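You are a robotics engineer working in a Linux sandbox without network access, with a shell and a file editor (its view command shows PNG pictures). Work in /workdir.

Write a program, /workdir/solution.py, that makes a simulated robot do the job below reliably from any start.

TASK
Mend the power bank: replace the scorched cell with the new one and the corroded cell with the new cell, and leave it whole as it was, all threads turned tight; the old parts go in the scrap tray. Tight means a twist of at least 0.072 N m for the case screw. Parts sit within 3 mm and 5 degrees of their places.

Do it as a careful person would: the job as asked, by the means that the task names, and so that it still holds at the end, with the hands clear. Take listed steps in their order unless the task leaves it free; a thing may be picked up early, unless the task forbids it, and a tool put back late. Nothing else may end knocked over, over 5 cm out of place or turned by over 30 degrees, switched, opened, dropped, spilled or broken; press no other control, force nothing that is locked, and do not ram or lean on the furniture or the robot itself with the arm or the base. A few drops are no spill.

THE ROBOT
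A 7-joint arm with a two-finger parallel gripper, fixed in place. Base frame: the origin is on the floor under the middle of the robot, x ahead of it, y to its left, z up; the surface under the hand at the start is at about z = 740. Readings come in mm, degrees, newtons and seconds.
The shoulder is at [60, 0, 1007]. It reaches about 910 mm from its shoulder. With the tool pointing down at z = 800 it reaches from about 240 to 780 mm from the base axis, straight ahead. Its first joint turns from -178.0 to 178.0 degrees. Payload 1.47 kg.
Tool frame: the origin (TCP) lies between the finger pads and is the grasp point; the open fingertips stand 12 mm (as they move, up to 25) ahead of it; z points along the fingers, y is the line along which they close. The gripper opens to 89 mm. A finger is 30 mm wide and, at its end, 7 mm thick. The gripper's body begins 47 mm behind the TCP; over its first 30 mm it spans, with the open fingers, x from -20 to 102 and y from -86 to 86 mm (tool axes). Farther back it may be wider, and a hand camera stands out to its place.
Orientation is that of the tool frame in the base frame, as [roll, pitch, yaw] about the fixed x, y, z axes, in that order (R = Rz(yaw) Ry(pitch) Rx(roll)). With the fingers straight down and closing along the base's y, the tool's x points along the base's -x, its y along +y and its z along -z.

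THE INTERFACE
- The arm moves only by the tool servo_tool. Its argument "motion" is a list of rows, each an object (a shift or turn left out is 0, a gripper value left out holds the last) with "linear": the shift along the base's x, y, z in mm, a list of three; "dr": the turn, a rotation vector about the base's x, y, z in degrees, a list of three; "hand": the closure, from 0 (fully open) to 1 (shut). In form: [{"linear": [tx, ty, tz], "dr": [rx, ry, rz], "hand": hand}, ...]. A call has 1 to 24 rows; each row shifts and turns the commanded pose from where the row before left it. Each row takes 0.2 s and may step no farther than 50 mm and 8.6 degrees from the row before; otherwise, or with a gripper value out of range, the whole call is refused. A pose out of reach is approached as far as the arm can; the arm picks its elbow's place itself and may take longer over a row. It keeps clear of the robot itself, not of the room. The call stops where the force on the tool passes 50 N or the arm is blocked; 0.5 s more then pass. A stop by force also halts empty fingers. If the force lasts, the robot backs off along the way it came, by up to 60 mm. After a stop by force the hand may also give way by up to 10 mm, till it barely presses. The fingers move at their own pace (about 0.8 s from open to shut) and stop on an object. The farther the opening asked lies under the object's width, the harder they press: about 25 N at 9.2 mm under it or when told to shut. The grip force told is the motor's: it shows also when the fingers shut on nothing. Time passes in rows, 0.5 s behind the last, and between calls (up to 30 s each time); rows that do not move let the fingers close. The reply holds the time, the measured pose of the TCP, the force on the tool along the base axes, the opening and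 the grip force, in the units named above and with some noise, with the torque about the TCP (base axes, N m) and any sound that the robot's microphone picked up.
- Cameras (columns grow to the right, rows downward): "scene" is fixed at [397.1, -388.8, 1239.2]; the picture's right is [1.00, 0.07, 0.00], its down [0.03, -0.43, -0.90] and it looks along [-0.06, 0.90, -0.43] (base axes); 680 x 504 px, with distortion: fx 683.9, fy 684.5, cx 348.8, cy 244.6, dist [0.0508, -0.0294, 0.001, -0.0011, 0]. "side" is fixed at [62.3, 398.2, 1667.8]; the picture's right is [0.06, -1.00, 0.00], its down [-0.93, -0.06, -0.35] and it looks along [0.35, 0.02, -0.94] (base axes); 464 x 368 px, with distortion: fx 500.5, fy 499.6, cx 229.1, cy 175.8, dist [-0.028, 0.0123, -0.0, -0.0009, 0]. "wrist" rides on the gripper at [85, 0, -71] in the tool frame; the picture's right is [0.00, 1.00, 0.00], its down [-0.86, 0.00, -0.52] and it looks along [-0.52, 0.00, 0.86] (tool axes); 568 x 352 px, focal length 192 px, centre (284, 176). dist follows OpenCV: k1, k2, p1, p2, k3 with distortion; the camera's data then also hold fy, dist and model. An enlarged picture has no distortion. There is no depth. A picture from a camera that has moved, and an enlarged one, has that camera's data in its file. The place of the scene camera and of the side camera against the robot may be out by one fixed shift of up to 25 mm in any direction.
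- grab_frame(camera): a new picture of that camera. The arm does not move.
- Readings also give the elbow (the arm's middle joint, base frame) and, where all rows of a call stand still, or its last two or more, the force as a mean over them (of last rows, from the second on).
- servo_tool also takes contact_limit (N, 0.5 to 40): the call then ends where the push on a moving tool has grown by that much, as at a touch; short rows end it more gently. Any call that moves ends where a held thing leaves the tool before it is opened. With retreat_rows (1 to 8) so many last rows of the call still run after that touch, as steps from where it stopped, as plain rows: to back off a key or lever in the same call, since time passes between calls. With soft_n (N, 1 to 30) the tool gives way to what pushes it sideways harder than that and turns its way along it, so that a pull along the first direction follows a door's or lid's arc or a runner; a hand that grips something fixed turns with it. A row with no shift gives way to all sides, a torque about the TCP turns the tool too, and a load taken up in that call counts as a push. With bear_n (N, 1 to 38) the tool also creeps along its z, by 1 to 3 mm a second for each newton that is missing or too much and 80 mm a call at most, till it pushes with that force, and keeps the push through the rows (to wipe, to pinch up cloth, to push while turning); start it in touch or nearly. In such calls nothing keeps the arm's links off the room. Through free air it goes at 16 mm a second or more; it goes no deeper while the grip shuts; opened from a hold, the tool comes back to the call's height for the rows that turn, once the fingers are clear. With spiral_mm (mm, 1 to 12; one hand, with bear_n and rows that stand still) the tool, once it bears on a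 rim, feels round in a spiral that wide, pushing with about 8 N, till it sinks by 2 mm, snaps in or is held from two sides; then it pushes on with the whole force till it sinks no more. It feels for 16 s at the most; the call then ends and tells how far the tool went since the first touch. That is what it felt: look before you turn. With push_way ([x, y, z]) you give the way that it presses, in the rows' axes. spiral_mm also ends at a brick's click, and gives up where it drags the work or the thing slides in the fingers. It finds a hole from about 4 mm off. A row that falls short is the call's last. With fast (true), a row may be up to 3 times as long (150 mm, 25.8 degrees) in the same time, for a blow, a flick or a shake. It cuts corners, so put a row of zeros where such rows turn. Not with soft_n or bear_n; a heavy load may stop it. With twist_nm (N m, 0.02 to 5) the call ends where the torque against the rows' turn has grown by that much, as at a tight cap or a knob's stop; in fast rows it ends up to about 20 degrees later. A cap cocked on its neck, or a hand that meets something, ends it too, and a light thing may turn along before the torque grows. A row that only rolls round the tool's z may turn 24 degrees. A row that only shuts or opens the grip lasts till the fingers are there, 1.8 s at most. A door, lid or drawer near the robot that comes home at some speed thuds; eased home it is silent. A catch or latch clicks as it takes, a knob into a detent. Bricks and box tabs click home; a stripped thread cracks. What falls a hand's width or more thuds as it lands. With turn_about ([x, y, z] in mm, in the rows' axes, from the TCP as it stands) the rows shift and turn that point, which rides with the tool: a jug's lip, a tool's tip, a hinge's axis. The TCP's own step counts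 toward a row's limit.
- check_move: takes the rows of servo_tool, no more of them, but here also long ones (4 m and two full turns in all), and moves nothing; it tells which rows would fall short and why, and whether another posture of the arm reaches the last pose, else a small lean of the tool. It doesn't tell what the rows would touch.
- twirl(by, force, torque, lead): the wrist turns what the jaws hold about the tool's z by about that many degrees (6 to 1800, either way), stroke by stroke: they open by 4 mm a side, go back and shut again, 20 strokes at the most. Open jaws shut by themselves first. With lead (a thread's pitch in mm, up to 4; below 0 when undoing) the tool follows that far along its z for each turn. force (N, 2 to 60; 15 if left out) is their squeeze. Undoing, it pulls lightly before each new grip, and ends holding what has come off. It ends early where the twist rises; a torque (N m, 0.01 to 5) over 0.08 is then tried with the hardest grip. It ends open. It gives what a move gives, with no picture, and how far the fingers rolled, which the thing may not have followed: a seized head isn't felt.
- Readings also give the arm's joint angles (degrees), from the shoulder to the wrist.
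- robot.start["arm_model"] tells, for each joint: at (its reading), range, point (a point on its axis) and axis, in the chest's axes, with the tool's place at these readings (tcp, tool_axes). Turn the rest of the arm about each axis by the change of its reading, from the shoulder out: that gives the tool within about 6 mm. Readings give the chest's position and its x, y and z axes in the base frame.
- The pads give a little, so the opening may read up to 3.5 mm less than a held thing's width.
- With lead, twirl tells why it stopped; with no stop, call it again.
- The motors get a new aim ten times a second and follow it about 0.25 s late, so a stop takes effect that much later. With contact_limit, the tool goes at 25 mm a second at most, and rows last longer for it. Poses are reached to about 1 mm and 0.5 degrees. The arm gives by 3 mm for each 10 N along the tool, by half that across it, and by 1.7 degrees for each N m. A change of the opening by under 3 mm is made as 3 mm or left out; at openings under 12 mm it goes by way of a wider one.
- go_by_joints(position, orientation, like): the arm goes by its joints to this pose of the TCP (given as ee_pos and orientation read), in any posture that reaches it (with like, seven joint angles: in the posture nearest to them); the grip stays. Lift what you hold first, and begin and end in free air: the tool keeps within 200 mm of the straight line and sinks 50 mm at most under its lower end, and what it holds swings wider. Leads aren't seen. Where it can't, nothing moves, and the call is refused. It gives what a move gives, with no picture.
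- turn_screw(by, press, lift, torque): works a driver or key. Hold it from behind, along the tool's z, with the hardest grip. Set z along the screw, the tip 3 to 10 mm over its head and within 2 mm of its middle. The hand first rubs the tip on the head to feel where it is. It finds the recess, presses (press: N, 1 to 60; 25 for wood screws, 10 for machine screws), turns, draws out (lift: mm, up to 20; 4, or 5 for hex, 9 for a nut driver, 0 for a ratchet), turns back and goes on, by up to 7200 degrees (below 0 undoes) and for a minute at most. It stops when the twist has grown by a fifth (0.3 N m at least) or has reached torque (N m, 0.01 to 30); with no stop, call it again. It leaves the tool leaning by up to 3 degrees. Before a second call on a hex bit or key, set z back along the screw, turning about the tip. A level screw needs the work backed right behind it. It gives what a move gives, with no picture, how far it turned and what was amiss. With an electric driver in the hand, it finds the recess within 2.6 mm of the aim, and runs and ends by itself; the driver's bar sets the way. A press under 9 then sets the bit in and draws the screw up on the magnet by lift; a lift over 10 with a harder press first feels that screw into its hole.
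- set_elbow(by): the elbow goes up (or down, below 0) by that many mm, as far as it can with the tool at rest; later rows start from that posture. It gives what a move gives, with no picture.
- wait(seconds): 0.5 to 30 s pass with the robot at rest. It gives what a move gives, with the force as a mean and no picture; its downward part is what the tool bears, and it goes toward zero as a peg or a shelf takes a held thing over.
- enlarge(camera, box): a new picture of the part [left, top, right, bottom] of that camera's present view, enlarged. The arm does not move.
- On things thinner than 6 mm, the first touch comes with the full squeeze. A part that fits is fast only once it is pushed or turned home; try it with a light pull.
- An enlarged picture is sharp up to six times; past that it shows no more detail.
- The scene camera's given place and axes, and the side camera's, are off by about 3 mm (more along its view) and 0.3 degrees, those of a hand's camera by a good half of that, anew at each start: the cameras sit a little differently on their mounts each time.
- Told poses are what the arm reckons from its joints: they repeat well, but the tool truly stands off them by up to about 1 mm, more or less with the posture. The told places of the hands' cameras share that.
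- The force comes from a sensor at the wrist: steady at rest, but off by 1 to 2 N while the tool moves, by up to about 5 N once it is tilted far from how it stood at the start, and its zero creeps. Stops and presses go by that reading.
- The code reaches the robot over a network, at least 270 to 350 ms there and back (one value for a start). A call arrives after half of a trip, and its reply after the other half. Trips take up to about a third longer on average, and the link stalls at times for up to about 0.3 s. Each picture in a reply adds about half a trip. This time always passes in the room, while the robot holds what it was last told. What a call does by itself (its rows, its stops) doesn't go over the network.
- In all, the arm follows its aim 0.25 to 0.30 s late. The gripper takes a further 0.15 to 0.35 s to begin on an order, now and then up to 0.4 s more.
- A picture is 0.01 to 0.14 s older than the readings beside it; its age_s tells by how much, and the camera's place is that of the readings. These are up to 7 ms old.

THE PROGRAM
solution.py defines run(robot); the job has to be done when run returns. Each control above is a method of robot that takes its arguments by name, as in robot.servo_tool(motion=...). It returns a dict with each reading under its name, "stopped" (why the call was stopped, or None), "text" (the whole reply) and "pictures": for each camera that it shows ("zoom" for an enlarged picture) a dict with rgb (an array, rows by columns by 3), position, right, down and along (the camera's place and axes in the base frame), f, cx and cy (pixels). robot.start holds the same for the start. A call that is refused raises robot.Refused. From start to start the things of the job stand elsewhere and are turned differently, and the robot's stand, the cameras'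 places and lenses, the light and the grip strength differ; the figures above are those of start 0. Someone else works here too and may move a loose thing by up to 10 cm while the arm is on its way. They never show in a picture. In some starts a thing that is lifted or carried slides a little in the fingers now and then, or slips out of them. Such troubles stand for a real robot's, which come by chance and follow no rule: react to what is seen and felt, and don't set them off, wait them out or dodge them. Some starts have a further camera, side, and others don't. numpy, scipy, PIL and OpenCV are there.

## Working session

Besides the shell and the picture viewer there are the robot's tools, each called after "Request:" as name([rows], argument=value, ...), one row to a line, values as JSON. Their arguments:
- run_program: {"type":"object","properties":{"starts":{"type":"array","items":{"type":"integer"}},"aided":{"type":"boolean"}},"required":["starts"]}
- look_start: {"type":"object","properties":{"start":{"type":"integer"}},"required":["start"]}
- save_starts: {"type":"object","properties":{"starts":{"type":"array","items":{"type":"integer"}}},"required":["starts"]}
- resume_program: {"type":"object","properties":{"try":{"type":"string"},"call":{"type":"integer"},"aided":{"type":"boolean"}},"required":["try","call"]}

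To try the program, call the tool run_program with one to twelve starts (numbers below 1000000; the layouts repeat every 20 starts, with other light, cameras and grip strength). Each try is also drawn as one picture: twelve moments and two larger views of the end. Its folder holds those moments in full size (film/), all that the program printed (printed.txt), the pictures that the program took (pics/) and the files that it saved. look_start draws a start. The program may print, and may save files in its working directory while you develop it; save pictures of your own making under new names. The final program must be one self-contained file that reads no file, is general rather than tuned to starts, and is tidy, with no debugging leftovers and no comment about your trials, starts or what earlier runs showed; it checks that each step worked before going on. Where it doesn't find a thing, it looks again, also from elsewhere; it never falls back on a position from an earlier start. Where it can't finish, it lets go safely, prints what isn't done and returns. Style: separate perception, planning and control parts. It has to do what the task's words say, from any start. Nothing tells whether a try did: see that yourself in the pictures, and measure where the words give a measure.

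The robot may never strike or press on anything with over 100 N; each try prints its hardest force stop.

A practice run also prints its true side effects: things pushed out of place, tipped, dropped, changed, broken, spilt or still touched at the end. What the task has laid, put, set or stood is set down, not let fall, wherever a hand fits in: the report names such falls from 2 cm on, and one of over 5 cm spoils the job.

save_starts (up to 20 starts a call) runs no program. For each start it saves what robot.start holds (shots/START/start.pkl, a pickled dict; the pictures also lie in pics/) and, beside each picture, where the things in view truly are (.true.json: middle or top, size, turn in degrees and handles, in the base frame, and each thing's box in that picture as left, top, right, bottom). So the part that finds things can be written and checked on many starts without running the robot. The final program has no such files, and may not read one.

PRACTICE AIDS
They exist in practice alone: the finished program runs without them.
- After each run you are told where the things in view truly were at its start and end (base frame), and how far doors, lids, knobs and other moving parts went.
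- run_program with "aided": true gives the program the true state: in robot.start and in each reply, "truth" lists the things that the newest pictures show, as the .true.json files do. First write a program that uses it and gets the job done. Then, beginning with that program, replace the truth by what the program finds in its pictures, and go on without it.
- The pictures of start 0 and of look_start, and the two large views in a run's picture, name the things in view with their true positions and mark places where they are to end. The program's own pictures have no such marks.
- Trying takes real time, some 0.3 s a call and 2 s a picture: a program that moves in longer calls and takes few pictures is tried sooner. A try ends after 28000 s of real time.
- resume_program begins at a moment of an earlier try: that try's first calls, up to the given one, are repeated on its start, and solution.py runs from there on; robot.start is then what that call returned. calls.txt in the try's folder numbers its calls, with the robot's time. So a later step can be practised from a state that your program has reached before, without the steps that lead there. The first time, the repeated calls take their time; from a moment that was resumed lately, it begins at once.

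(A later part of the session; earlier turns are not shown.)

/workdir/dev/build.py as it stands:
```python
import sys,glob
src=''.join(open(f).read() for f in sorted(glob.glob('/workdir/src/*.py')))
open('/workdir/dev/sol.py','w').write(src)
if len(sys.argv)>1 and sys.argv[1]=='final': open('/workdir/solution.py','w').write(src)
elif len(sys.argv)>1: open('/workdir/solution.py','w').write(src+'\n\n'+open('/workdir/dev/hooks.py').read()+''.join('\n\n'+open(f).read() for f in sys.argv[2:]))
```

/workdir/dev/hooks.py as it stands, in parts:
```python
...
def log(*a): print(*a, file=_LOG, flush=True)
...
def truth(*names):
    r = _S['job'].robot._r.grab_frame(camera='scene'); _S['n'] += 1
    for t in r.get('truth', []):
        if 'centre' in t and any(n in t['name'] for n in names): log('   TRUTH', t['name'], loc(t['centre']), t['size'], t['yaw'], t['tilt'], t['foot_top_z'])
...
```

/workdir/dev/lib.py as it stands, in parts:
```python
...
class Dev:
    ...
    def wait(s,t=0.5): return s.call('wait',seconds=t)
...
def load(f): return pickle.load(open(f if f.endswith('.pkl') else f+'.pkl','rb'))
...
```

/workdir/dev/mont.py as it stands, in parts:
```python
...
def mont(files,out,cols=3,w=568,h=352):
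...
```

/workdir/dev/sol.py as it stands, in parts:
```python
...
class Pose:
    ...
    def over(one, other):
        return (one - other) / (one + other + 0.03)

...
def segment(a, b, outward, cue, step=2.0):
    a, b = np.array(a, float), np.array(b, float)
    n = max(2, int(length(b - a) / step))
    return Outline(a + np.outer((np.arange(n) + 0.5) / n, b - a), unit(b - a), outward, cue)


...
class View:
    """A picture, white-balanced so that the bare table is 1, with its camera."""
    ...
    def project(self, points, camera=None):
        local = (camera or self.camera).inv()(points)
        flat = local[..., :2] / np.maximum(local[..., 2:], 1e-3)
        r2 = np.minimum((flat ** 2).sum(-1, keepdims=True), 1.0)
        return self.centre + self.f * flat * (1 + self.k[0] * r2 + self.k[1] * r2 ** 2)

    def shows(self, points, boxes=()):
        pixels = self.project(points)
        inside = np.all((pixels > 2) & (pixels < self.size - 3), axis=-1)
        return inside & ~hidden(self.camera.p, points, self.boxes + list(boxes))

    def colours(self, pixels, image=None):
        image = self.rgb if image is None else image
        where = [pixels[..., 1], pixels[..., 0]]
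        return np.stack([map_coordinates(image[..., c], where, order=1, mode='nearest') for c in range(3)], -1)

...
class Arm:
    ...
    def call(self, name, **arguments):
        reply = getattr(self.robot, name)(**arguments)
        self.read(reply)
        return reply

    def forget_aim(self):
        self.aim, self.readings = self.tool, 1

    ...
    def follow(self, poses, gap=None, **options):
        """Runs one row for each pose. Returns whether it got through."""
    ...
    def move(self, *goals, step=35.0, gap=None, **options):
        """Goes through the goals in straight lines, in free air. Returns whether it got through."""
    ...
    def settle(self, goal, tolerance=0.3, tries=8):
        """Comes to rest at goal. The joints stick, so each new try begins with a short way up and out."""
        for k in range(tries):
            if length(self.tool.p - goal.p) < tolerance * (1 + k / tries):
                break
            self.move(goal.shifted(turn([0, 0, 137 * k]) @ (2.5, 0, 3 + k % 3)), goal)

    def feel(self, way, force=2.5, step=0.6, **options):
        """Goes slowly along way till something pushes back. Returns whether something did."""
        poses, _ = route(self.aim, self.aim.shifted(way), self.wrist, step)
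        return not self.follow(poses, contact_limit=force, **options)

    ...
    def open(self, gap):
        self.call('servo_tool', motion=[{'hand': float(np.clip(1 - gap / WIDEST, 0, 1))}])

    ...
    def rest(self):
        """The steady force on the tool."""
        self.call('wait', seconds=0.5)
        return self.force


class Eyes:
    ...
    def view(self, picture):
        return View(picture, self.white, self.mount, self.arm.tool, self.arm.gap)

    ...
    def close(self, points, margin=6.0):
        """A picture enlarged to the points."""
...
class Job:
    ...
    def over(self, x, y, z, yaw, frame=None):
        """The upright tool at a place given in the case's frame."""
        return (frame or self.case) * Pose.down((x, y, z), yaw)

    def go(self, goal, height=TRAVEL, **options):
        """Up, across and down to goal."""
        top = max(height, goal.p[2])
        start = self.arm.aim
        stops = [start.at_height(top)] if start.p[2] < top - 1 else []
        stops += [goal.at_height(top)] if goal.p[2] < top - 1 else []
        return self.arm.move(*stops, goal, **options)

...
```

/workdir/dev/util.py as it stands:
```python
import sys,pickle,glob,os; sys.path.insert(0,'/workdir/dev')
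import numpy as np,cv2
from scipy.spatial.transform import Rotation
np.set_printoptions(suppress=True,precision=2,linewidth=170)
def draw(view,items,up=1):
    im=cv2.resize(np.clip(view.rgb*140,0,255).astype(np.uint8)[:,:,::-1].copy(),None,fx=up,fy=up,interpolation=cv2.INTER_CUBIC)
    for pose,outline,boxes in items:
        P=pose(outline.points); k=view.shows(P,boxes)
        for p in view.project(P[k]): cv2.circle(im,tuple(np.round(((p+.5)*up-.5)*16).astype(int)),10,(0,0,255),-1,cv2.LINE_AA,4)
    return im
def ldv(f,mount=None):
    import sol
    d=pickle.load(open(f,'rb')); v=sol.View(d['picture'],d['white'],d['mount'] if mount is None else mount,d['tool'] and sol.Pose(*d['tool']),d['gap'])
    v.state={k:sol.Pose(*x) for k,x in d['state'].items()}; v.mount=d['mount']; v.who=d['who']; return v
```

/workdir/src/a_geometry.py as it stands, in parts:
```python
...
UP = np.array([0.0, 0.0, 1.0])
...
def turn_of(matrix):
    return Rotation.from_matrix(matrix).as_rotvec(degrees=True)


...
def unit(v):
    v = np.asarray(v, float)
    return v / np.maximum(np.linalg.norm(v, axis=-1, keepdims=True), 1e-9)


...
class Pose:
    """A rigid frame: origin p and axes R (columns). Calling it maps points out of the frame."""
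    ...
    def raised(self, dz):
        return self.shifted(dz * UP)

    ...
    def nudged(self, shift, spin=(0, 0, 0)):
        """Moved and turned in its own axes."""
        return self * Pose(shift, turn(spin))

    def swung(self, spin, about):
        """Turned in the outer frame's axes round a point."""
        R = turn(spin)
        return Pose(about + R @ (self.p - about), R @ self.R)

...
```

View /workdir/tmp/a.png

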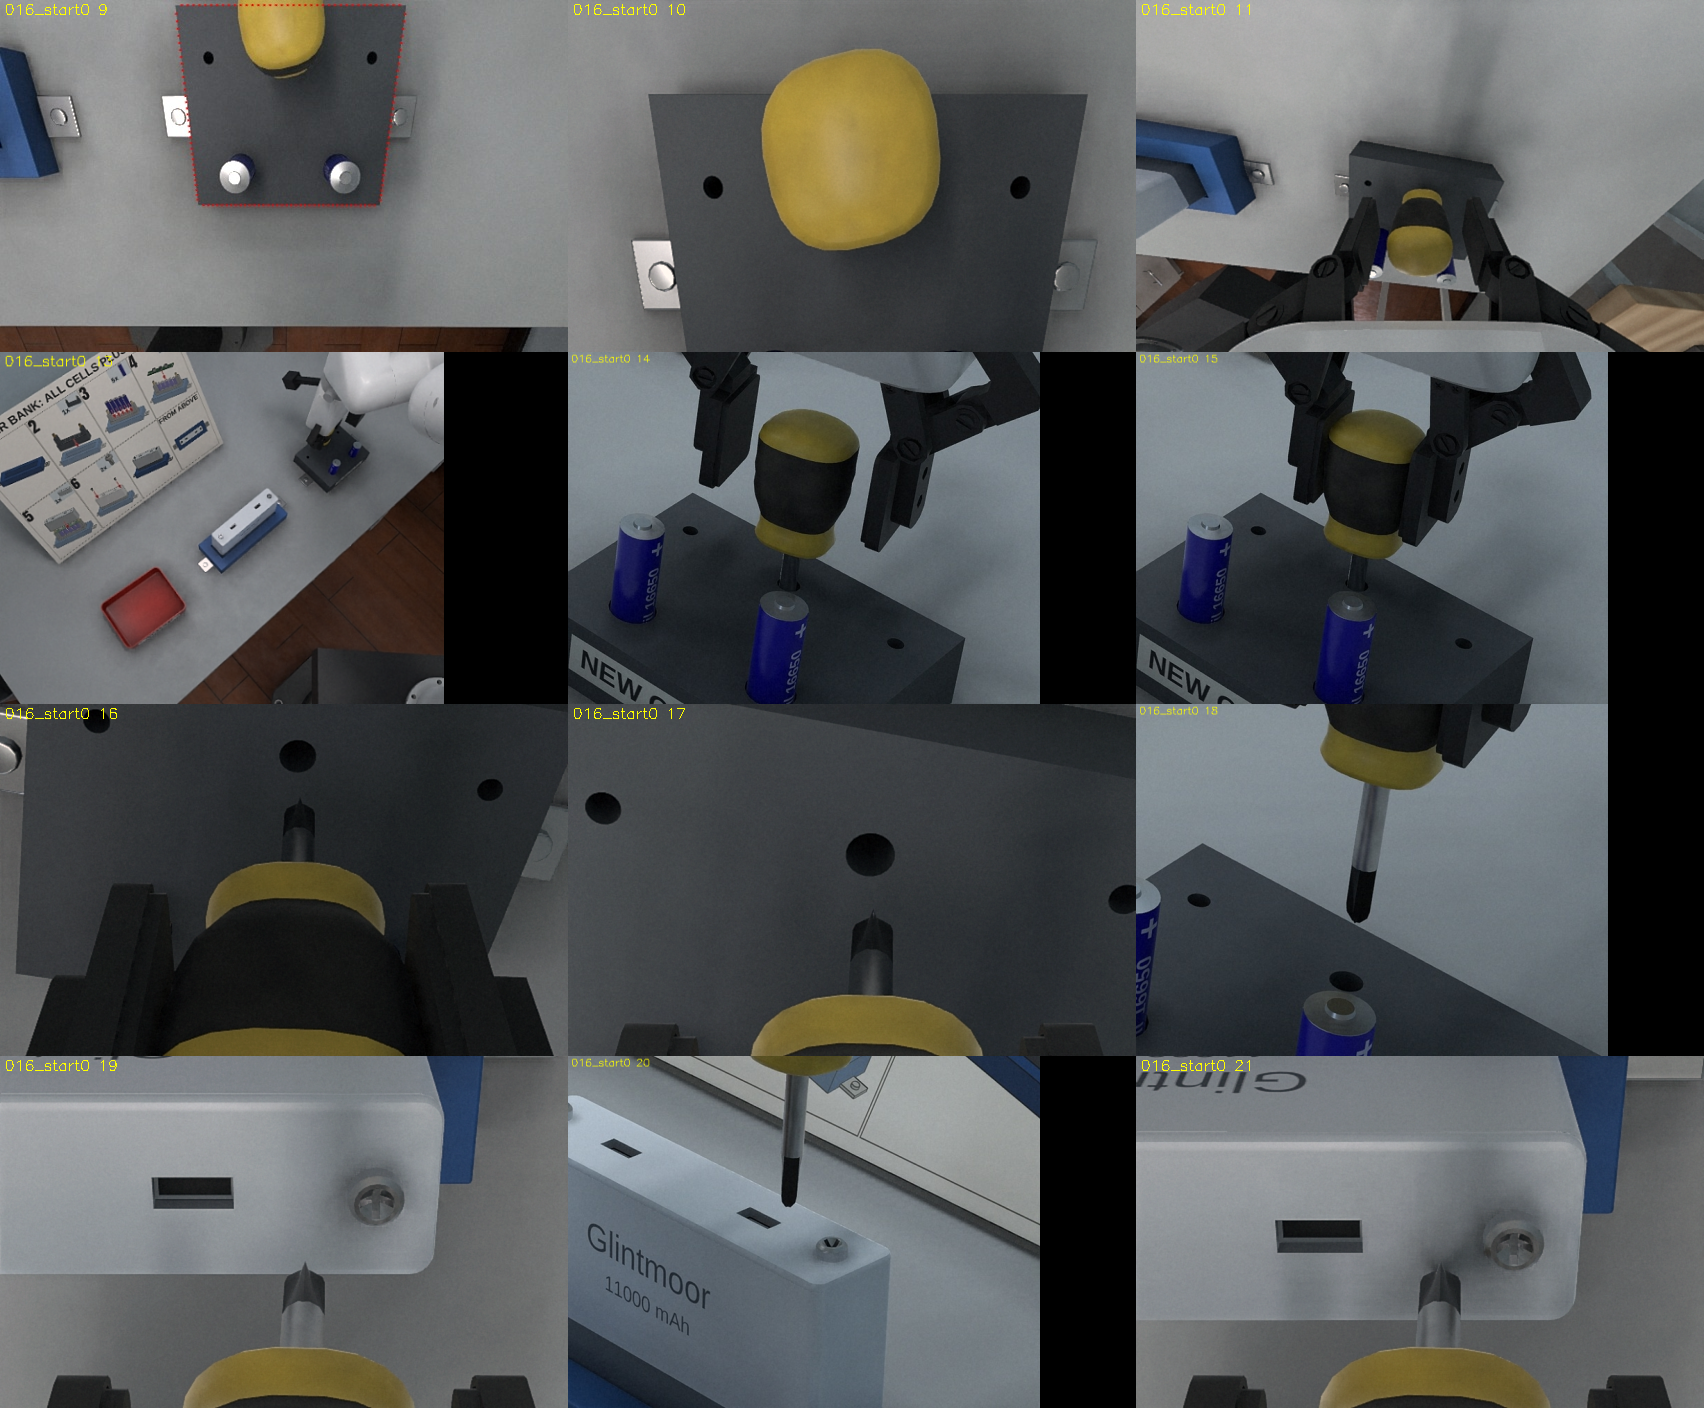

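```bash
cd /workdir && cat >> src/c_finders.py <<'E'
def find_tip(view, reach):
    """The held screwdriver's tip in the tool's frame, seen against something light; reach is its z there."""
    axis = np.arange(-16, 16, 0.1)
    points = np.stack(np.meshgrid(axis, axis, [reach]), -1)[:, :, 0]
    light = view.colours(view.project(view.tool(points))).mean(-1)
    dark = (light < 0.55 * np.percentile(light, 80)) & view.shows(view.tool(points.reshape(-1, 3))).reshape(light.shape)
    count, labels, stats, _ = cv2.connectedComponentsWithStats(dark.astype('uint8'))
    blades = [k for k in range(1, count) if stats[k, cv2.CC_STAT_AREA] > 800 and 45 < stats[k, cv2.CC_STAT_HEIGHT] < 95]
    if not blades:
        return None
    blade = min((points[labels == k] for k in blades), key=lambda blade: abs(blade[:, 1].mean()))
    end = blade[:, 0].max()
    return np.array([end, blade[blade[:, 0] > end - 5, 1].mean(), reach])


E
cat > dev/xs.py <<'E'
def scene(job, p, zoom=6, cam='scene'):
    v = _S.get(cam) or View(job.robot.grab_frame(camera=cam)['pictures'][cam]); _S[cam] = v
    c = v.project(np.array(p)); h = v.size / 2 / zoom; c = np.clip(c, h, v.size - h)
    z = View(job.robot.enlarge(camera=cam, box=[*(c - h).tolist(), *(c + h).tolist()])['pictures']['zoom'])
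    cv2.imwrite(z.name + '_scene.jpg', z.raw[:, :, ::-1].astype('uint8'))
def restore(robot, run):
    robot.start = dict(robot.start, **robot._r.wait(seconds=0.5)); job = Job(robot)
    st = _pickle.load(open(f'/workdir/runs/{run}/state.pkl', 'rb'))
    for k, v in st.items():
        if isinstance(v, tuple): setattr(job, k, Pose(*v))
        else: setattr(job.eyes, k, v)
    return job
E
cat > dev/x3.py <<'E'
def _run0(robot):
    job = restore(robot, '016_start0'); arm = job.arm; eyes = job.eyes
    job.go(job.over(0, 0, 96 + 86, 90), 930); arm.feel(-10 * UP); reach = arm.tool.p[2] - job.case.p[2] - 96
    arm.move(arm.aim.raised(3)); tip = find_tip(eyes.close(arm.tool((0, 0, reach)), 18), reach); log('TIP', tip)
    tip[0] -= 0.8
    def above(sx, yaw, h):
        g = job.over(sx, 0, 100 + h, yaw); lean = turn_of(Rotation.align_vectors([[0, 0, 1]], [unit(tip)])[0].as_matrix())
        return g.nudged((0, 0, 0), lean).nudged(-tip)
    g = above(59.4, 90, 5); job.go(g, 935); arm.settle(g); eyes.close(arm.tool(tip), 10); scene(job, arm.tool(tip))
    for tq in (0.12, 0.2, 0.3, 0.45):
        r = arm.call('turn_screw', by=200, press=10, lift=4, torque=tq); log(r['text'][:700]); arm.forget_aim()
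        eyes.close(arm.tool(tip), 10); scene(job, arm.tool(tip)); truth('case screw', 'driver')
        arm.move(arm.aim.raised(10)); g = above(59.4, 90, 5); job.go(g, 930)
    g = above(-59.4, 150, 3); job.go(g, 935); arm.settle(g); arm.feel(-8 * UP, 4); scene(job, arm.tool(tip))
    for k in range(14):
        a = arm.aim; c = a(tip); ok = arm.follow([a.swung((0, 0, -2.5 * t), c) for t in range(1, 5)], bear_n=10, twist_nm=0.12)
        arm.forget_aim()
        if not ok: break
    scene(job, arm.tool(tip)); truth('case screw', 'driver'); arm.rest()
    arm.move(arm.aim.raised(15), step=3)
E
python3 dev/build.py dev dev/xs.py dev/x3.py; tail -3 runs/016_start0/calls.txt | cut -c1-100
```

```text
44 70.1 s enlarge
45 70.6 s grab_frame
46 72.0 s servo_tool
```

Request:
resume_program(try="016_start0", call=46, aided=true)

```text
start 0: the program ran to its end; ended at 207 s after 56 calls; force stops 0; side effects: pb driver is still touched; pb hood does not stay where it was left; pb bad3 does not stay where it was left; pb bad1 does not stay where it was left; picture: runs/017_start0/film.png
truly, at the start (base frame, mm): lower case middle [378.0, 364.0, 789.0], turned -45.0 degrees; circuit board middle [378.0, 364.0, 824.0], turned -45.0 degrees; top cover middle [378.0, 364.0, 808.0], turned -45.0 degrees; cell middle [514.0, 189.0, 776.0], turned -45.0 degrees; cell middle [557.0, 146.0, 776.0], turned -45.0 degrees; case screw middle [336.0, 406.0, 833.0], turned -45.0 degrees; case screw middle [420.0, 322.0, 833.0], turned -45.0 degrees; scrap tray top [215.0, 542.0, 742.0], turned -50.0 degrees; stubby screwdriver middle [578.0, 214.0, 792.0], turned -3.0 degrees; leaflet middle [504.0, 634.0, 873.0], turned -46.0 degrees; scrap tray middle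 [215.0, 542.0, 755.0], turned -50.0 degrees
truly, at the end (base frame, mm): lower case middle [378.0, 364.0, 795.0], turned -45.0 degrees; circuit board middle [379.0, 364.0, 830.0], turned -45.0 degrees; top cover middle [379.0, 364.0, 814.0], turned -45.0 degrees; cell middle [514.0, 189.0, 776.0], turned -45.0 degrees; cell middle [557.0, 146.0, 776.0], turned -45.0 degrees; case screw middle [337.0, 406.0, 839.0], turned -119.0 degrees; case screw middle [420.0, 322.0, 838.0], turned -125.0 degrees; scrap tray top [215.0, 542.0, 742.0], turned -50.0 degrees; stubby screwdriver middle [340.0, 404.0, 891.0], turned -35.0 degrees; scrap tray middle [215.0, 542.0, 755.0], turned -50.0 degrees; leaflet middle [504.0, 634.0, 873.0], turned -46.0 degrees
```

```bash
cd /workdir && grep -v " pic " runs/017_start0/log.txt | cut -c1-420
```

```text
#1 76s move<go [  0.07   0.49 182.  ] y90.0 t[0.3 0.3] F [-0.3  0.1 -0.6] T [-0.028, -0.042, 0.01] g 33.5 24.4 q7 4  
#2 79s feel [  0.28   0.56 177.7 ] y90.0 t[0.3 0.3] F [-0.2 -0.2  0.4] T [0.014, -0.028, 0.01] g 33.5 24.5 q7 4 STOP stopped in row 11: the force on the tool changed by as much as was asked; the commanded pose now lie 
#3 80s move [  0.35   0.35 180.3 ] y90.0 t[0.3 0.2] F [-0.2  0.1 -0.6] T [-0.014, -0.028, 0.0] g 33.5 24.4 q7 4  
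TIP [-6.1   3.36 81.7 ]
#5 83s move<go [ 58.76  -0.49 186.9 ] y90.0 t[ 2.2 -5.1] F [-0.1  0.1 -0.7] T [-0.014, -0.014, 0.0] g 33.5 24.3 q7 -6  
#6 85s move<settle [ 59.54   0.28 187.2 ] y90.0 t[ 2.2 -5.1] F [ 0.2  0.1 -0.7] T [-0.007, 0.021, 0.01] g 33.5 24.5 q7 -6  
#10 104s  [ 62.13  -8.   178.8 ] y74.0 t[  2.6 -11.2] F [ 0.3 -0.   0.6] T [-0.092, 0.021, 0.02] g 33.5 24.6 q7 6 STOP the twist has grown {'turned': 4.0}
t: 103.7
ee_pos: [418.1, 314.3, 918.6]
orientation: [-174.4, -10.1, 29.1]
contact_force: [0.2, -0.2, 0.6]
ft_torque: [-0.05, 0.08, 0.02]
finger_gap: 33.5
grip_force: 24.6
joint angles: [34.3, -2.4, 5.8, 131.5, 6.0, 40.1, 6.3]
elbow: [89.9, 27.0, 1302.1]
chest position: [-0.1, -0.0, 1007.1]
chest axes: [[1.0, 0.0, 0.0], [0.0, 1.0, 0.0], [0.0, 0.0, 1.0]]
turned: 4.0
stopped: the twist has grown
   TRUTH case screw [-60.74   0.49  93.2 ] [9.0, 9.0, 14.0] -45.0 0 [826.0, 840.0]
   TRUTH case screw [58.05  0.22 93.2 ] [9.0, 9.0, 14.0] -60.0 0 [826.0, 840.0]
   TRUTH stubby screwdriver [ 61.58  -1.91 145.2 ] [95.0, 36.0, 33.0] 45.0 79 [834.0, 936.0]
#14 106s move [ 62.06  -7.78 188.5 ] y74.0 t[  2.6 -11.2] F [ 0.2  0.2 -1.1] T [-0.035, 0.035, 0.01] g 33.5 24.4 q7 6  
#15 109s move<go [ 59.47   0.21 187.  ] y89.7 t[ 2.3 -5. ] F [-0.2  0.2 -1. ] T [-0.043, -0.042, 0.0] g 33.5 24.3 q7 -6  
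#16 122s  [ 62.63  -7.78 178.6 ] y58.5 t[  1.3 -11.1] F [-0.4 -0.2  0.9] T [-0.092, 0.021, 0.01] g 33.5 24.5 q7 24 STOP the twist has grown {'turned': 4.0}
t: 122.5
ee_pos: [418.6, 314.1, 918.4]
orientation: [-173.1, -8.9, 13.6]
contact_force: [-0.4, 0.1, 0.9]
ft_torque: [-0.05, 0.08, 0.01]
finger_gap: 33.5
grip_force: 24.5
joint angles: [32.7, -2.4, 7.8, 131.5, 3.9, 39.9, 23.6]
elbow: [89.0, 26.8, 1302.0]
chest position: [-0.1, -0.0, 1007.1]
chest axes: [[1.0, 0.0, 0.0], [0.0, 1.0, 0.0], [0.0, 0.0, 1.0]]
turned: 4.0
stopped: the twist has grown
   TRUTH case screw [-60.74   0.49  93.2 ] [9.0, 9.0, 14.0] -45.0 0 [826.0, 840.0]
   TRUTH case screw [58.05  0.22 93.2 ] [9.0, 9.0, 14.0] -75.0 0 [826.0, 840.0]
   TRUTH stubby screwdriver [ 62.29  -2.62 145.2 ] [95.0, 36.0, 33.0] 38.0 80 [834.0, 936.0]
#20 125s move [ 62.21  -8.21 188.4 ] y58.6 t[  1.  -11.3] F [ 0.1  0.6 -0.7] T [-0.092, 0.007, 0.02] g 33.5 24.6 q7 24  
#21 128s move<go [ 59.32   0.07 187.  ] y89.7 t[ 2.4 -4.9] F [ 0.1  0.1 -0.4] T [-0.035, 0.007, 0.01] g 33.5 24.8 q7 -6  
#22 140s  [ 61.57  -7.85 178.4 ] y42.4 t[ -0.9 -10.2] F [ 0.3 -0.4  0.5] T [-0.057, 0.014, 0.01] g 33.5 25.1 q7 43 STOP the twist has grown {'turned': 4.0}
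t: 140.0
ee_pos: [417.8, 314.8, 918.2]
orientation: [-173.1, -7.6, -2.5]
contact_force: [-0.1, -0.5, 0.5]
ft_torque: [-0.03, 0.05, 0.01]
finger_gap: 33.5
grip_force: 25.1
joint angles: [31.1, -2.0, 10.3, 130.7, 0.2, 41.0, 43.3]
elbow: [89.7, 29.0, 1302.0]
chest position: [-0.1, -0.0, 1007.1]
chest axes: [[1.0, 0.0, 0.0], [0.0, 1.0, 0.0], [0.0, 0.0, 1.0]]
turned: 4.0
stopped: the twist has grown
   TRUTH case screw [-60.74   0.49  93.2 ] [9.0, 9.0, 14.0] -45.0 0 [826.0, 840.0]
   TRUTH case screw [58.05  0.22 93.2 ] [9.0, 9.0, 14.0] -91.0 0 [826.0, 840.0]
   TRUTH stubby screwdriver [ 62.29  -2.62 145.2 ] [95.0, 36.0, 33.0] 26.0 82 [834.0, 936.0]
#26 143s move [ 61.29  -7.43 189.  ] y42.4 t[ -0.9 -10.3] F [ 0.1  0.3 -0.8] T [-0.049, 0.021, 0.01] g 33.5 24.6 q7 43  
#27 146s move<go [ 59.11   0.71 186.7 ] y89.7 t[ 2.3 -4.8] F [ 0.   0.  -0.7] T [0.007, -0.007, 0.01] g 33.5 24.8 q7 -6  
#28 163s  [ 61.07  -8.77 178.6 ] y6.2 t[-3.6 -7.4] F [ 0.   0.7 -0.6] T [-0.007, -0.035, 0.01] g 33.5 24.6 q7 84 STOP the twist has grown {'turned': 26.0}
t: 162.8
ee_pos: [416.8, 314.5, 918.4]
orientation: [-173.0, -4.4, -38.7]
contact_force: [0.5, 0.5, -0.6]
ft_torque: [-0.03, -0.02, 0.01]
finger_gap: 33.5
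grip_force: 24.6
joint angles: [28.9, -0.7, 13.7, 128.3, -4.4, 44.8, 83.9]
elbow: [96.0, 34.0, 1301.1]
chest position: [-0.1, -0.0, 1007.1]
chest axes: [[1.0, 0.0, 0.0], [0.0, 1.0, 0.0], [0.0, 0.0, 1.0]]
turned: 26.0
stopped: the twist has grown
   TRUTH case screw [-61.45  -0.22  93.2 ] [9.0, 9.0, 14.0] -45.0 0 [826.0, 840.0]
   TRUTH case screw [58.05 -1.2  93.2 ] [9.0, 9.0, 14.0] -125.0 0 [826.0, 840.0]
   TRUTH stubby screwdriver [ 62.28  -5.45 145.2 ] [95.0, 36.0, 33.0] 2.0 85 [834.0, 935.0]
#32 166s move [ 60.86  -8.7  188.9 ] y6.2 t[-3.6 -7.4] F [-0.1  0.1 -0.6] T [-0.021, -0.021, 0.0] g 33.5 24.5 q7 84  
#33 170s move<go [ 58.97  -0.14 186.9 ] y89.7 t[ 2.3 -5.1] F [-0.4  0.2 -0.5] T [-0.043, -0.056, 0.01] g 33.5 24.5 q7 -6  
#34 173s move<go [-59.75   0.2  184.8 ] y149.7 t[ 5.4 -0.4] F [ 0.   0.1 -0.7] T [-0.021, -0.007, 0.02] g 33.5 24.4 q7 -53  
#35 175s move<settle [-59.61   0.34 185.2 ] y150.2 t[ 5.4 -0.4] F [-0.4  0.1 -0.4] T [-0.021, -0.064, 0.01] g 33.5 24.4 q7 -54  
#36 178s feel [-59.26   0.13 182.  ] y150.2 t[ 5.4 -0.4] F [0.1 0.1 0.7] T [-0.035, -0.007, 0.01] g 33.5 24.4 q7 -54 STOP stopped in row 10: the force on the tool changed by as much as was asked; the commanded pose now lie 
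#38 180s  [-60.6    1.62 179.9 ] y140.1 t[ 5.4 -1.6] F [-1.3 -1.6  8.2] T [-0.12, 0.106, 0.0] g 33.5 24.4 q7 -43  
#39 182s  [-60.38   1.83 179.9 ] y130.4 t[ 4.9 -2.5] F [-0.  -1.8  9.8] T [-0.156, -0.028, 0.01] g 33.5 25.5 q7 -33  
#40 183s  [-60.03   1.62 179.9 ] y120.0 t[ 4.4 -3.4] F [ 0.8 -1.7  8.5] T [-0.163, -0.007, 0.02] g 33.5 25.0 q7 -22  
#41 185s  [-59.54   2.11 179.9 ] y110.2 t[ 4.  -3.9] F [ 0.7 -1.8 10. ] T [-0.198, -0.014, 0.01] g 33.5 24.9 q7 -12  
#42 187s  [-59.61   1.47 179.8 ] y100.0 t[ 3.1 -4.7] F [ 1.8 -1.1  8. ] T [-0.106, -0.134, 0.0] g 33.5 24.4 q7 -1  
#43 188s  [-59.54   1.97 178.9 ] y90.2 t[ 2.3 -4.9] F [ 1.5 -1.1  8.2] T [-0.135, -0.077, 0.03] g 33.5 24.6 q7 10  
#44 190s  [-59.11   1.69 178.9 ] y80.2 t[ 1.4 -5.2] F [ 1.3 -2.1 10. ] T [-0.198, -0.141, 0.08] g 33.5 24.7 q7 21  
#45 192s  [-59.04   1.61 178.9 ] y70.4 t[ 0.4 -5.3] F [ 2.  -3.  10.3] T [-0.34, -0.127, 0.17] g 33.5 24.1 q7 32  
#46 194s  [-59.33   1.33 178.9 ] y60.5 t[-0.8 -5.2] F [ 2.2 -2.8  8.9] T [-0.283, -0.183, 0.22] g 33.5 24.4 q7 43  
#47 195s  [-59.4    0.98 178.9 ] y50.5 t[-1.8 -5.1] F [ 2.3 -3.1  8.9] T [-0.326, -0.183, 0.27] g 33.5 24.6 q7 54  
#48 197s  [-59.26   0.84 179.  ] y40.9 t[-2.6 -4.9] F [ 3.  -3.5  9.6] T [-0.404, -0.289, 0.33] g 33.5 24.7 q7 65  
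#49 199s  [-59.11   0.98 179.  ] y31.0 t[-3.3 -4.3] F [ 2.9 -3.8  9.9] T [-0.347, -0.218, 0.39] g 33.5 24.9 q7 76  
#50 201s  [-59.33   0.34 179.  ] y20.9 t[-4.1 -3.9] F [ 2.7 -3.6 10.2] T [-0.375, -0.218, 0.44] g 33.5 24.5 q7 86  
#51 202s  [-59.11   0.98 179.1 ] y10.9 t[-4.5 -2.7] F [ 2.7 -4.7 10.3] T [-0.403, -0.176, 0.53] g 33.5 24.6 q7 96  
   TRUTH case screw [-61.45   1.2   93.2 ] [9.0, 9.0, 14.0] -118.0 1 [826.0, 840.0]
   TRUTH case screw [58.05  0.22 93.2 ] [9.0, 9.0, 14.0] -125.0 1 [826.0, 840.0]
   TRUTH stubby screwdriver [-56.5    1.89 145.2 ] [95.0, 36.0, 33.0] -36.0 84 [836.0, 934.0]
#54 205s rest [-59.04   1.19 179.1 ] y10.9 t[-4.4 -2.8] F [ 2.5 -4.2 10. ] T [-0.382, -0.183, 0.5] g 33.5 24.6 q7 97  {'mean force': [-1.24, -4.92, 10.03]}
#55 207s move [-59.12  -0.58 184.9 ] y10.3 t[-4.9 -2.8] F [ 2.1 -0.1 -6.3] T [-0.071, -0.254, 0.18] g 33.5 24.8 q7 97  
END 206.8
```

```bash
cd /workdir && cat > tmp/t2.py <<'E'
import sys; sys.path.insert(0,'/workdir/dev')
from util import *; from sol import *; from mont import mont
ims=[]
for run,w,ss in (('016_start0',19,(20,19)),('016_start12',18,(19,18)),('016_start0',17,(18,17))):
    T=ldv(f'/workdir/runs/{run}/v{w:03d}.pkl').tool
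    for s in ss:
        v=ldv(f'/workdir/runs/{run}/v{s:03d}.pkl'); tip=np.array([-6.9,3.4,81.7])
        ims.append(draw(v,[(T,segment(tip,tip-[0,0,80],(1,0,0),'any',1),()),(T,segment(tip,(0,0,0),(1,0,0),'any',3),())]))
mont(ims,'/workdir/tmp/a.png',3)
E
python3 dev/build.py; python3 tmp/t2.py
```

```text
Traceback (most recent call last):
  File "/workdir/tmp/t2.py", line 8, in <module>
    ims.append(draw(v,[(T,segment(tip,tip-[0,0,80],(1,0,0),'any',1),()),(T,segment(tip,(0,0,0),(1,0,0),'any',3),())]))
               ~~~~^^^^^^^^^^^^^^^^^^^^^^^^^^^^^^^^^^^^^^^^^^^^^^^^^^^^^^^^^^^^^^^^^^^^^^^^^^^^^^^^^^^^^^^^^^^^^^^^^^
  File "/workdir/dev/util.py", line 8, in draw
    P=pose(outline.points); k=view.shows(P,boxes)
TypeError: 'NoneType' object is not callable
```

View /workdir/tmp/a.png

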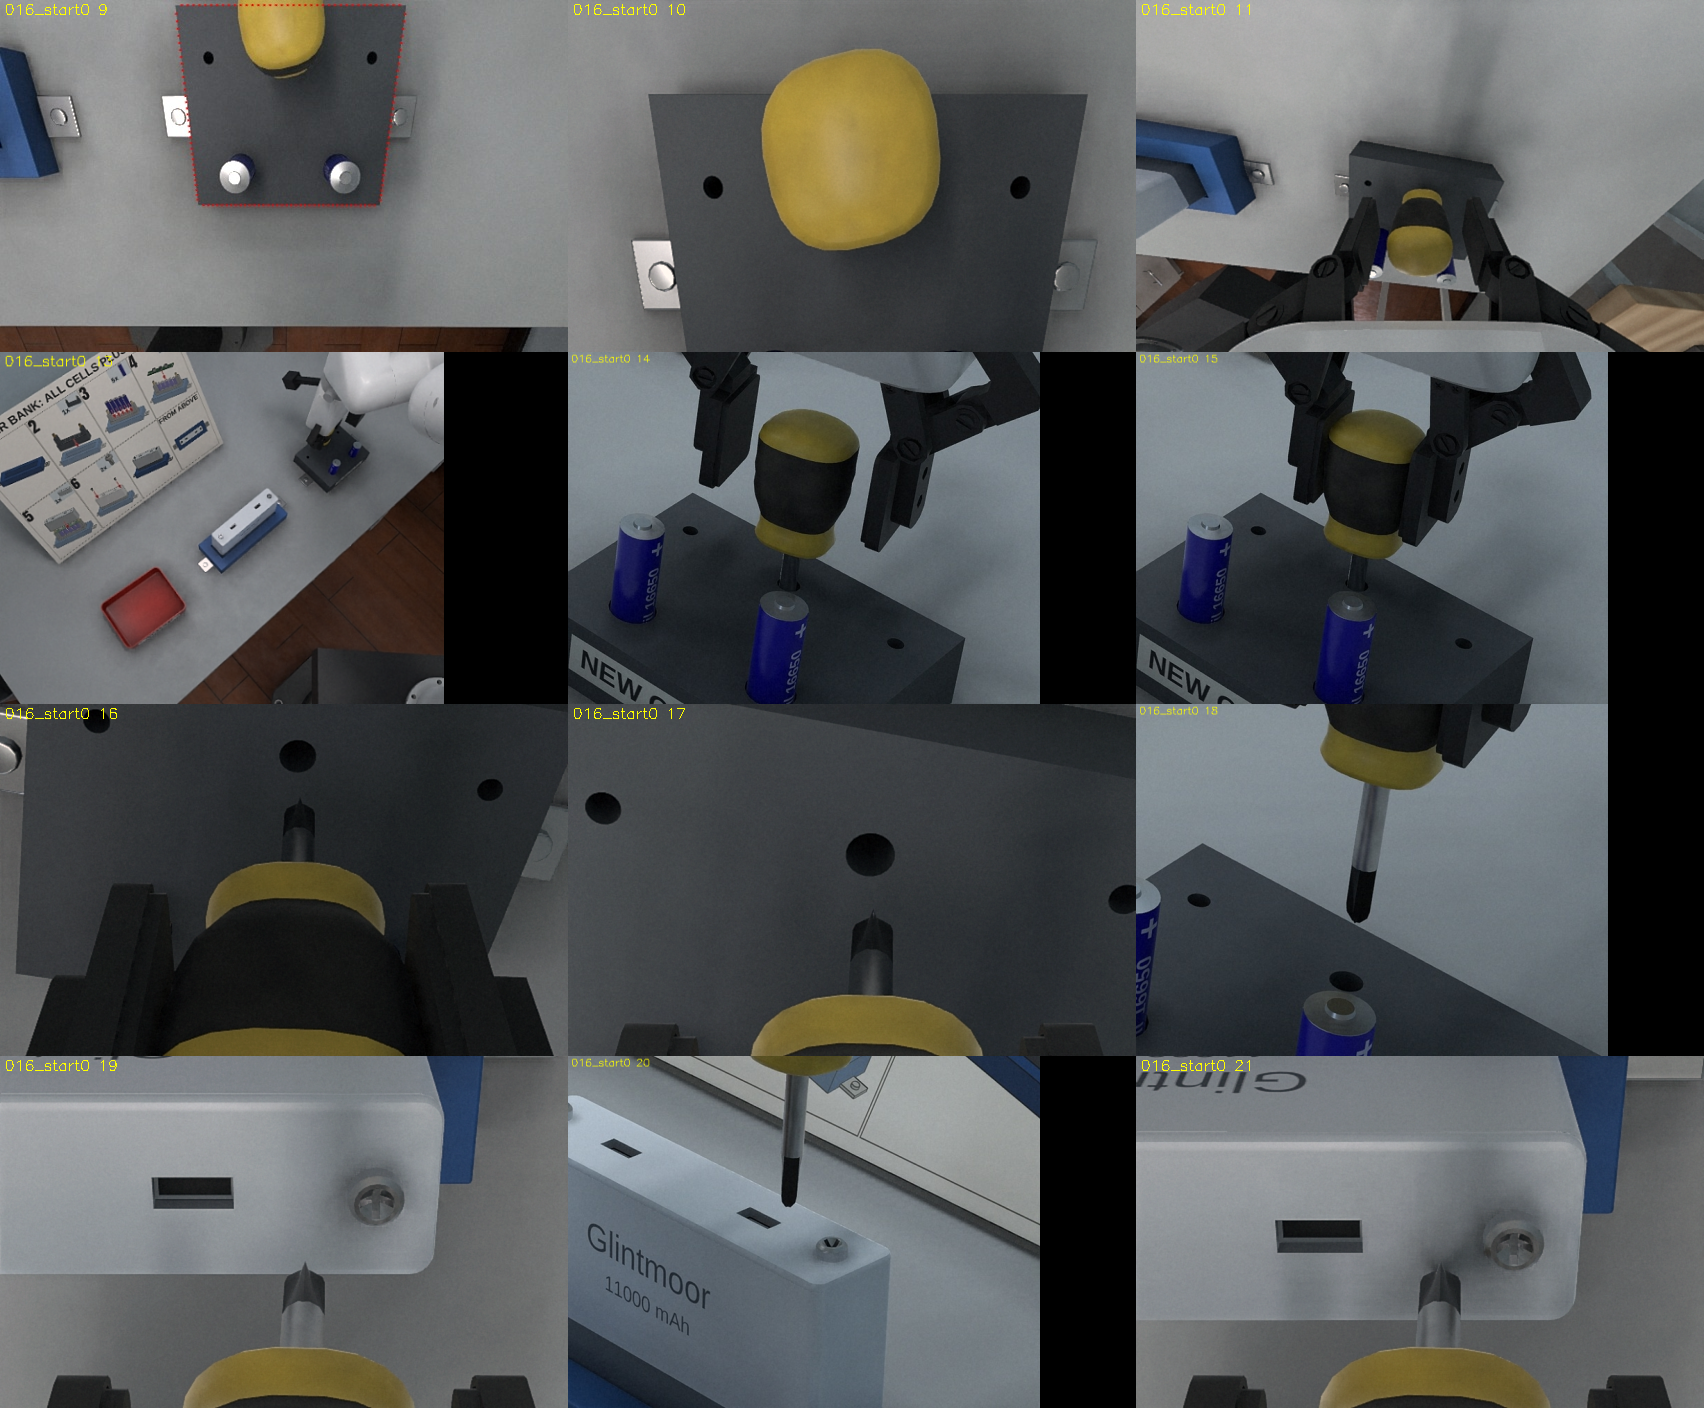

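```bash
cd /workdir && sed -i "s/('016_start12',18,(19,18)),//; s/a.png',3)/a.png',2)/" tmp/t2.py && python3 tmp/t2.py
```

```text
(no output)
```

View /workdir/tmp/a.png

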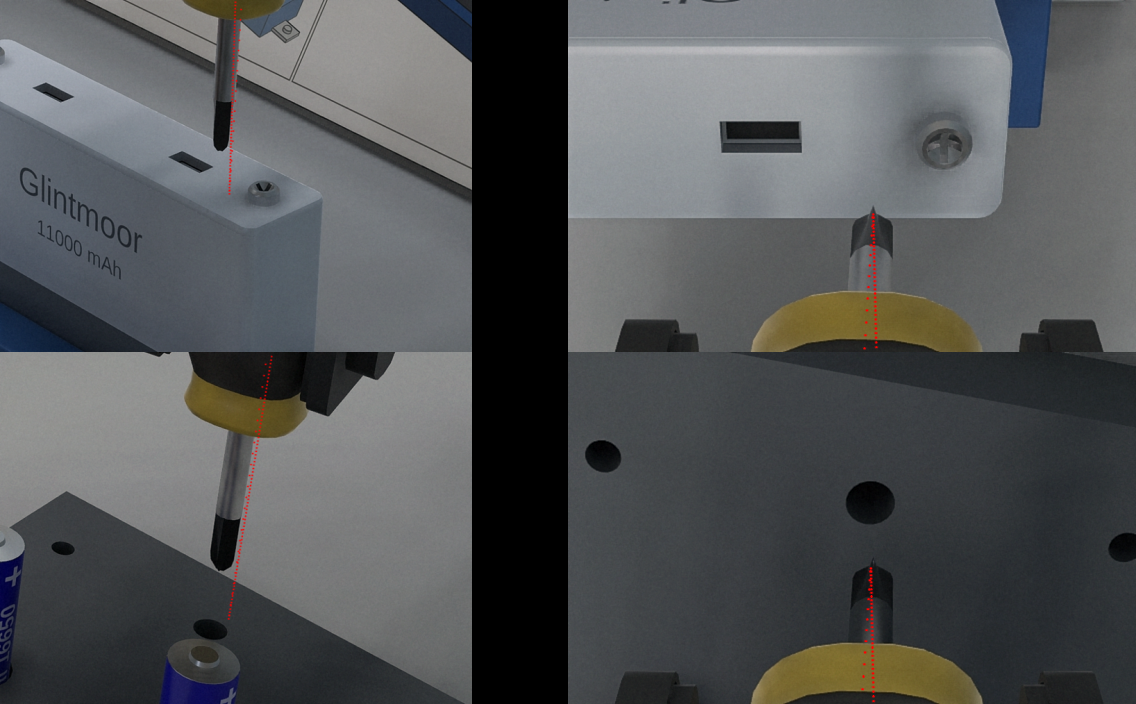

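```bash
cd /workdir && grep -v " t [0-9]" runs/014_start1/log.txt | cut -c1-400 | head -8; grep -v " t [0-9]" runs/014_start2/log.txt | cut -c1-400 | head -3; python3 -c "
import pickle;s=pickle.load(open('shots/0/start.pkl','rb'));print(s['arm_model']);print([k for k in s])"
```

```text
would fall short: row 1 (row 1: the arm is stretched; short by 22.0 mm and 0.0 degrees; no clear posture reaches the last pose from here; it does with the tool turned by [0.0, -15.0, 0.0] degrees about the base axes)
    case screw [-59.6   0.1 833. ] [9.0, 9.0, 14.0] -45.0 0 [826.0, 840.0]
    case screw [ 59.9  -0.6 833. ] [9.0, 9.0, 14.0] -58.0 0 [826.0, 840.0]
    case screw [-59.6   0.1 833. ] [9.0, 9.0, 14.0] -45.0 0 [826.0, 840.0]
    case screw [ 59.2   0.1 833. ] [9.0, 9.0, 14.0] 58.0 0 [826.0, 840.0]
every row is in reach
    case screw [-60.    0.2 833. ] [9.0, 9.0, 14.0] -45.0 0 [826.0, 840.0]
    case screw [ 58.8   0.2 833. ] [9.0, 9.0, 14.0] -53.0 0 [826.0, 840.0]
{'at': [47.75, 2.48, 0.73, 100.11, -0.04, 77.41, -131.49], 'range': [[-175.0, 175.0], [-116.0, 118.0], [-175.0, 175.0], [-3.0, 181.0], [-175.0, 175.0], [-95.0, 178.0], [-175.0, 175.0]], 'point': [[60.0, 0.0, 0.0], [60.0, 0.0, 0.0], [68.5, 9.4, 292.7], [103.3, 48.7, 290.5], [336.1, 311.6, 291.5], [336.1, 311.6, 291.5], [386.5, 368.5, 194.5]], 'axis': [[0.0, 0.0, 1.0], [-0.7402, 0.6724, 0.0], [0.0291, 0.032, 0.9991], [-0.7487, 0.6629, 0.0006], [0.6469, 0.7308, -0.2179], [-0.7488, 0.6628, -0.0001], [0.0002, 0.0, -1.0]], 'slides': [False, False, False, False, False, False, False], 'tcp': [386.5, 368.5, 44.7], 'tool_axes': [[-1.0, 0.0004, -0.0002], [0.0004, 1.0, 0.0], [0.0002, 0.0, -1.0]]}
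['stopped', 'text', 't', 'ee_pos', 'orientation', 'contact_force', 'ft_torque', 'finger_gap', 'grip_force', 'joint angles', 'elbow', 'chest position', 'chest axes', 'pictures', 'arm_model']
```

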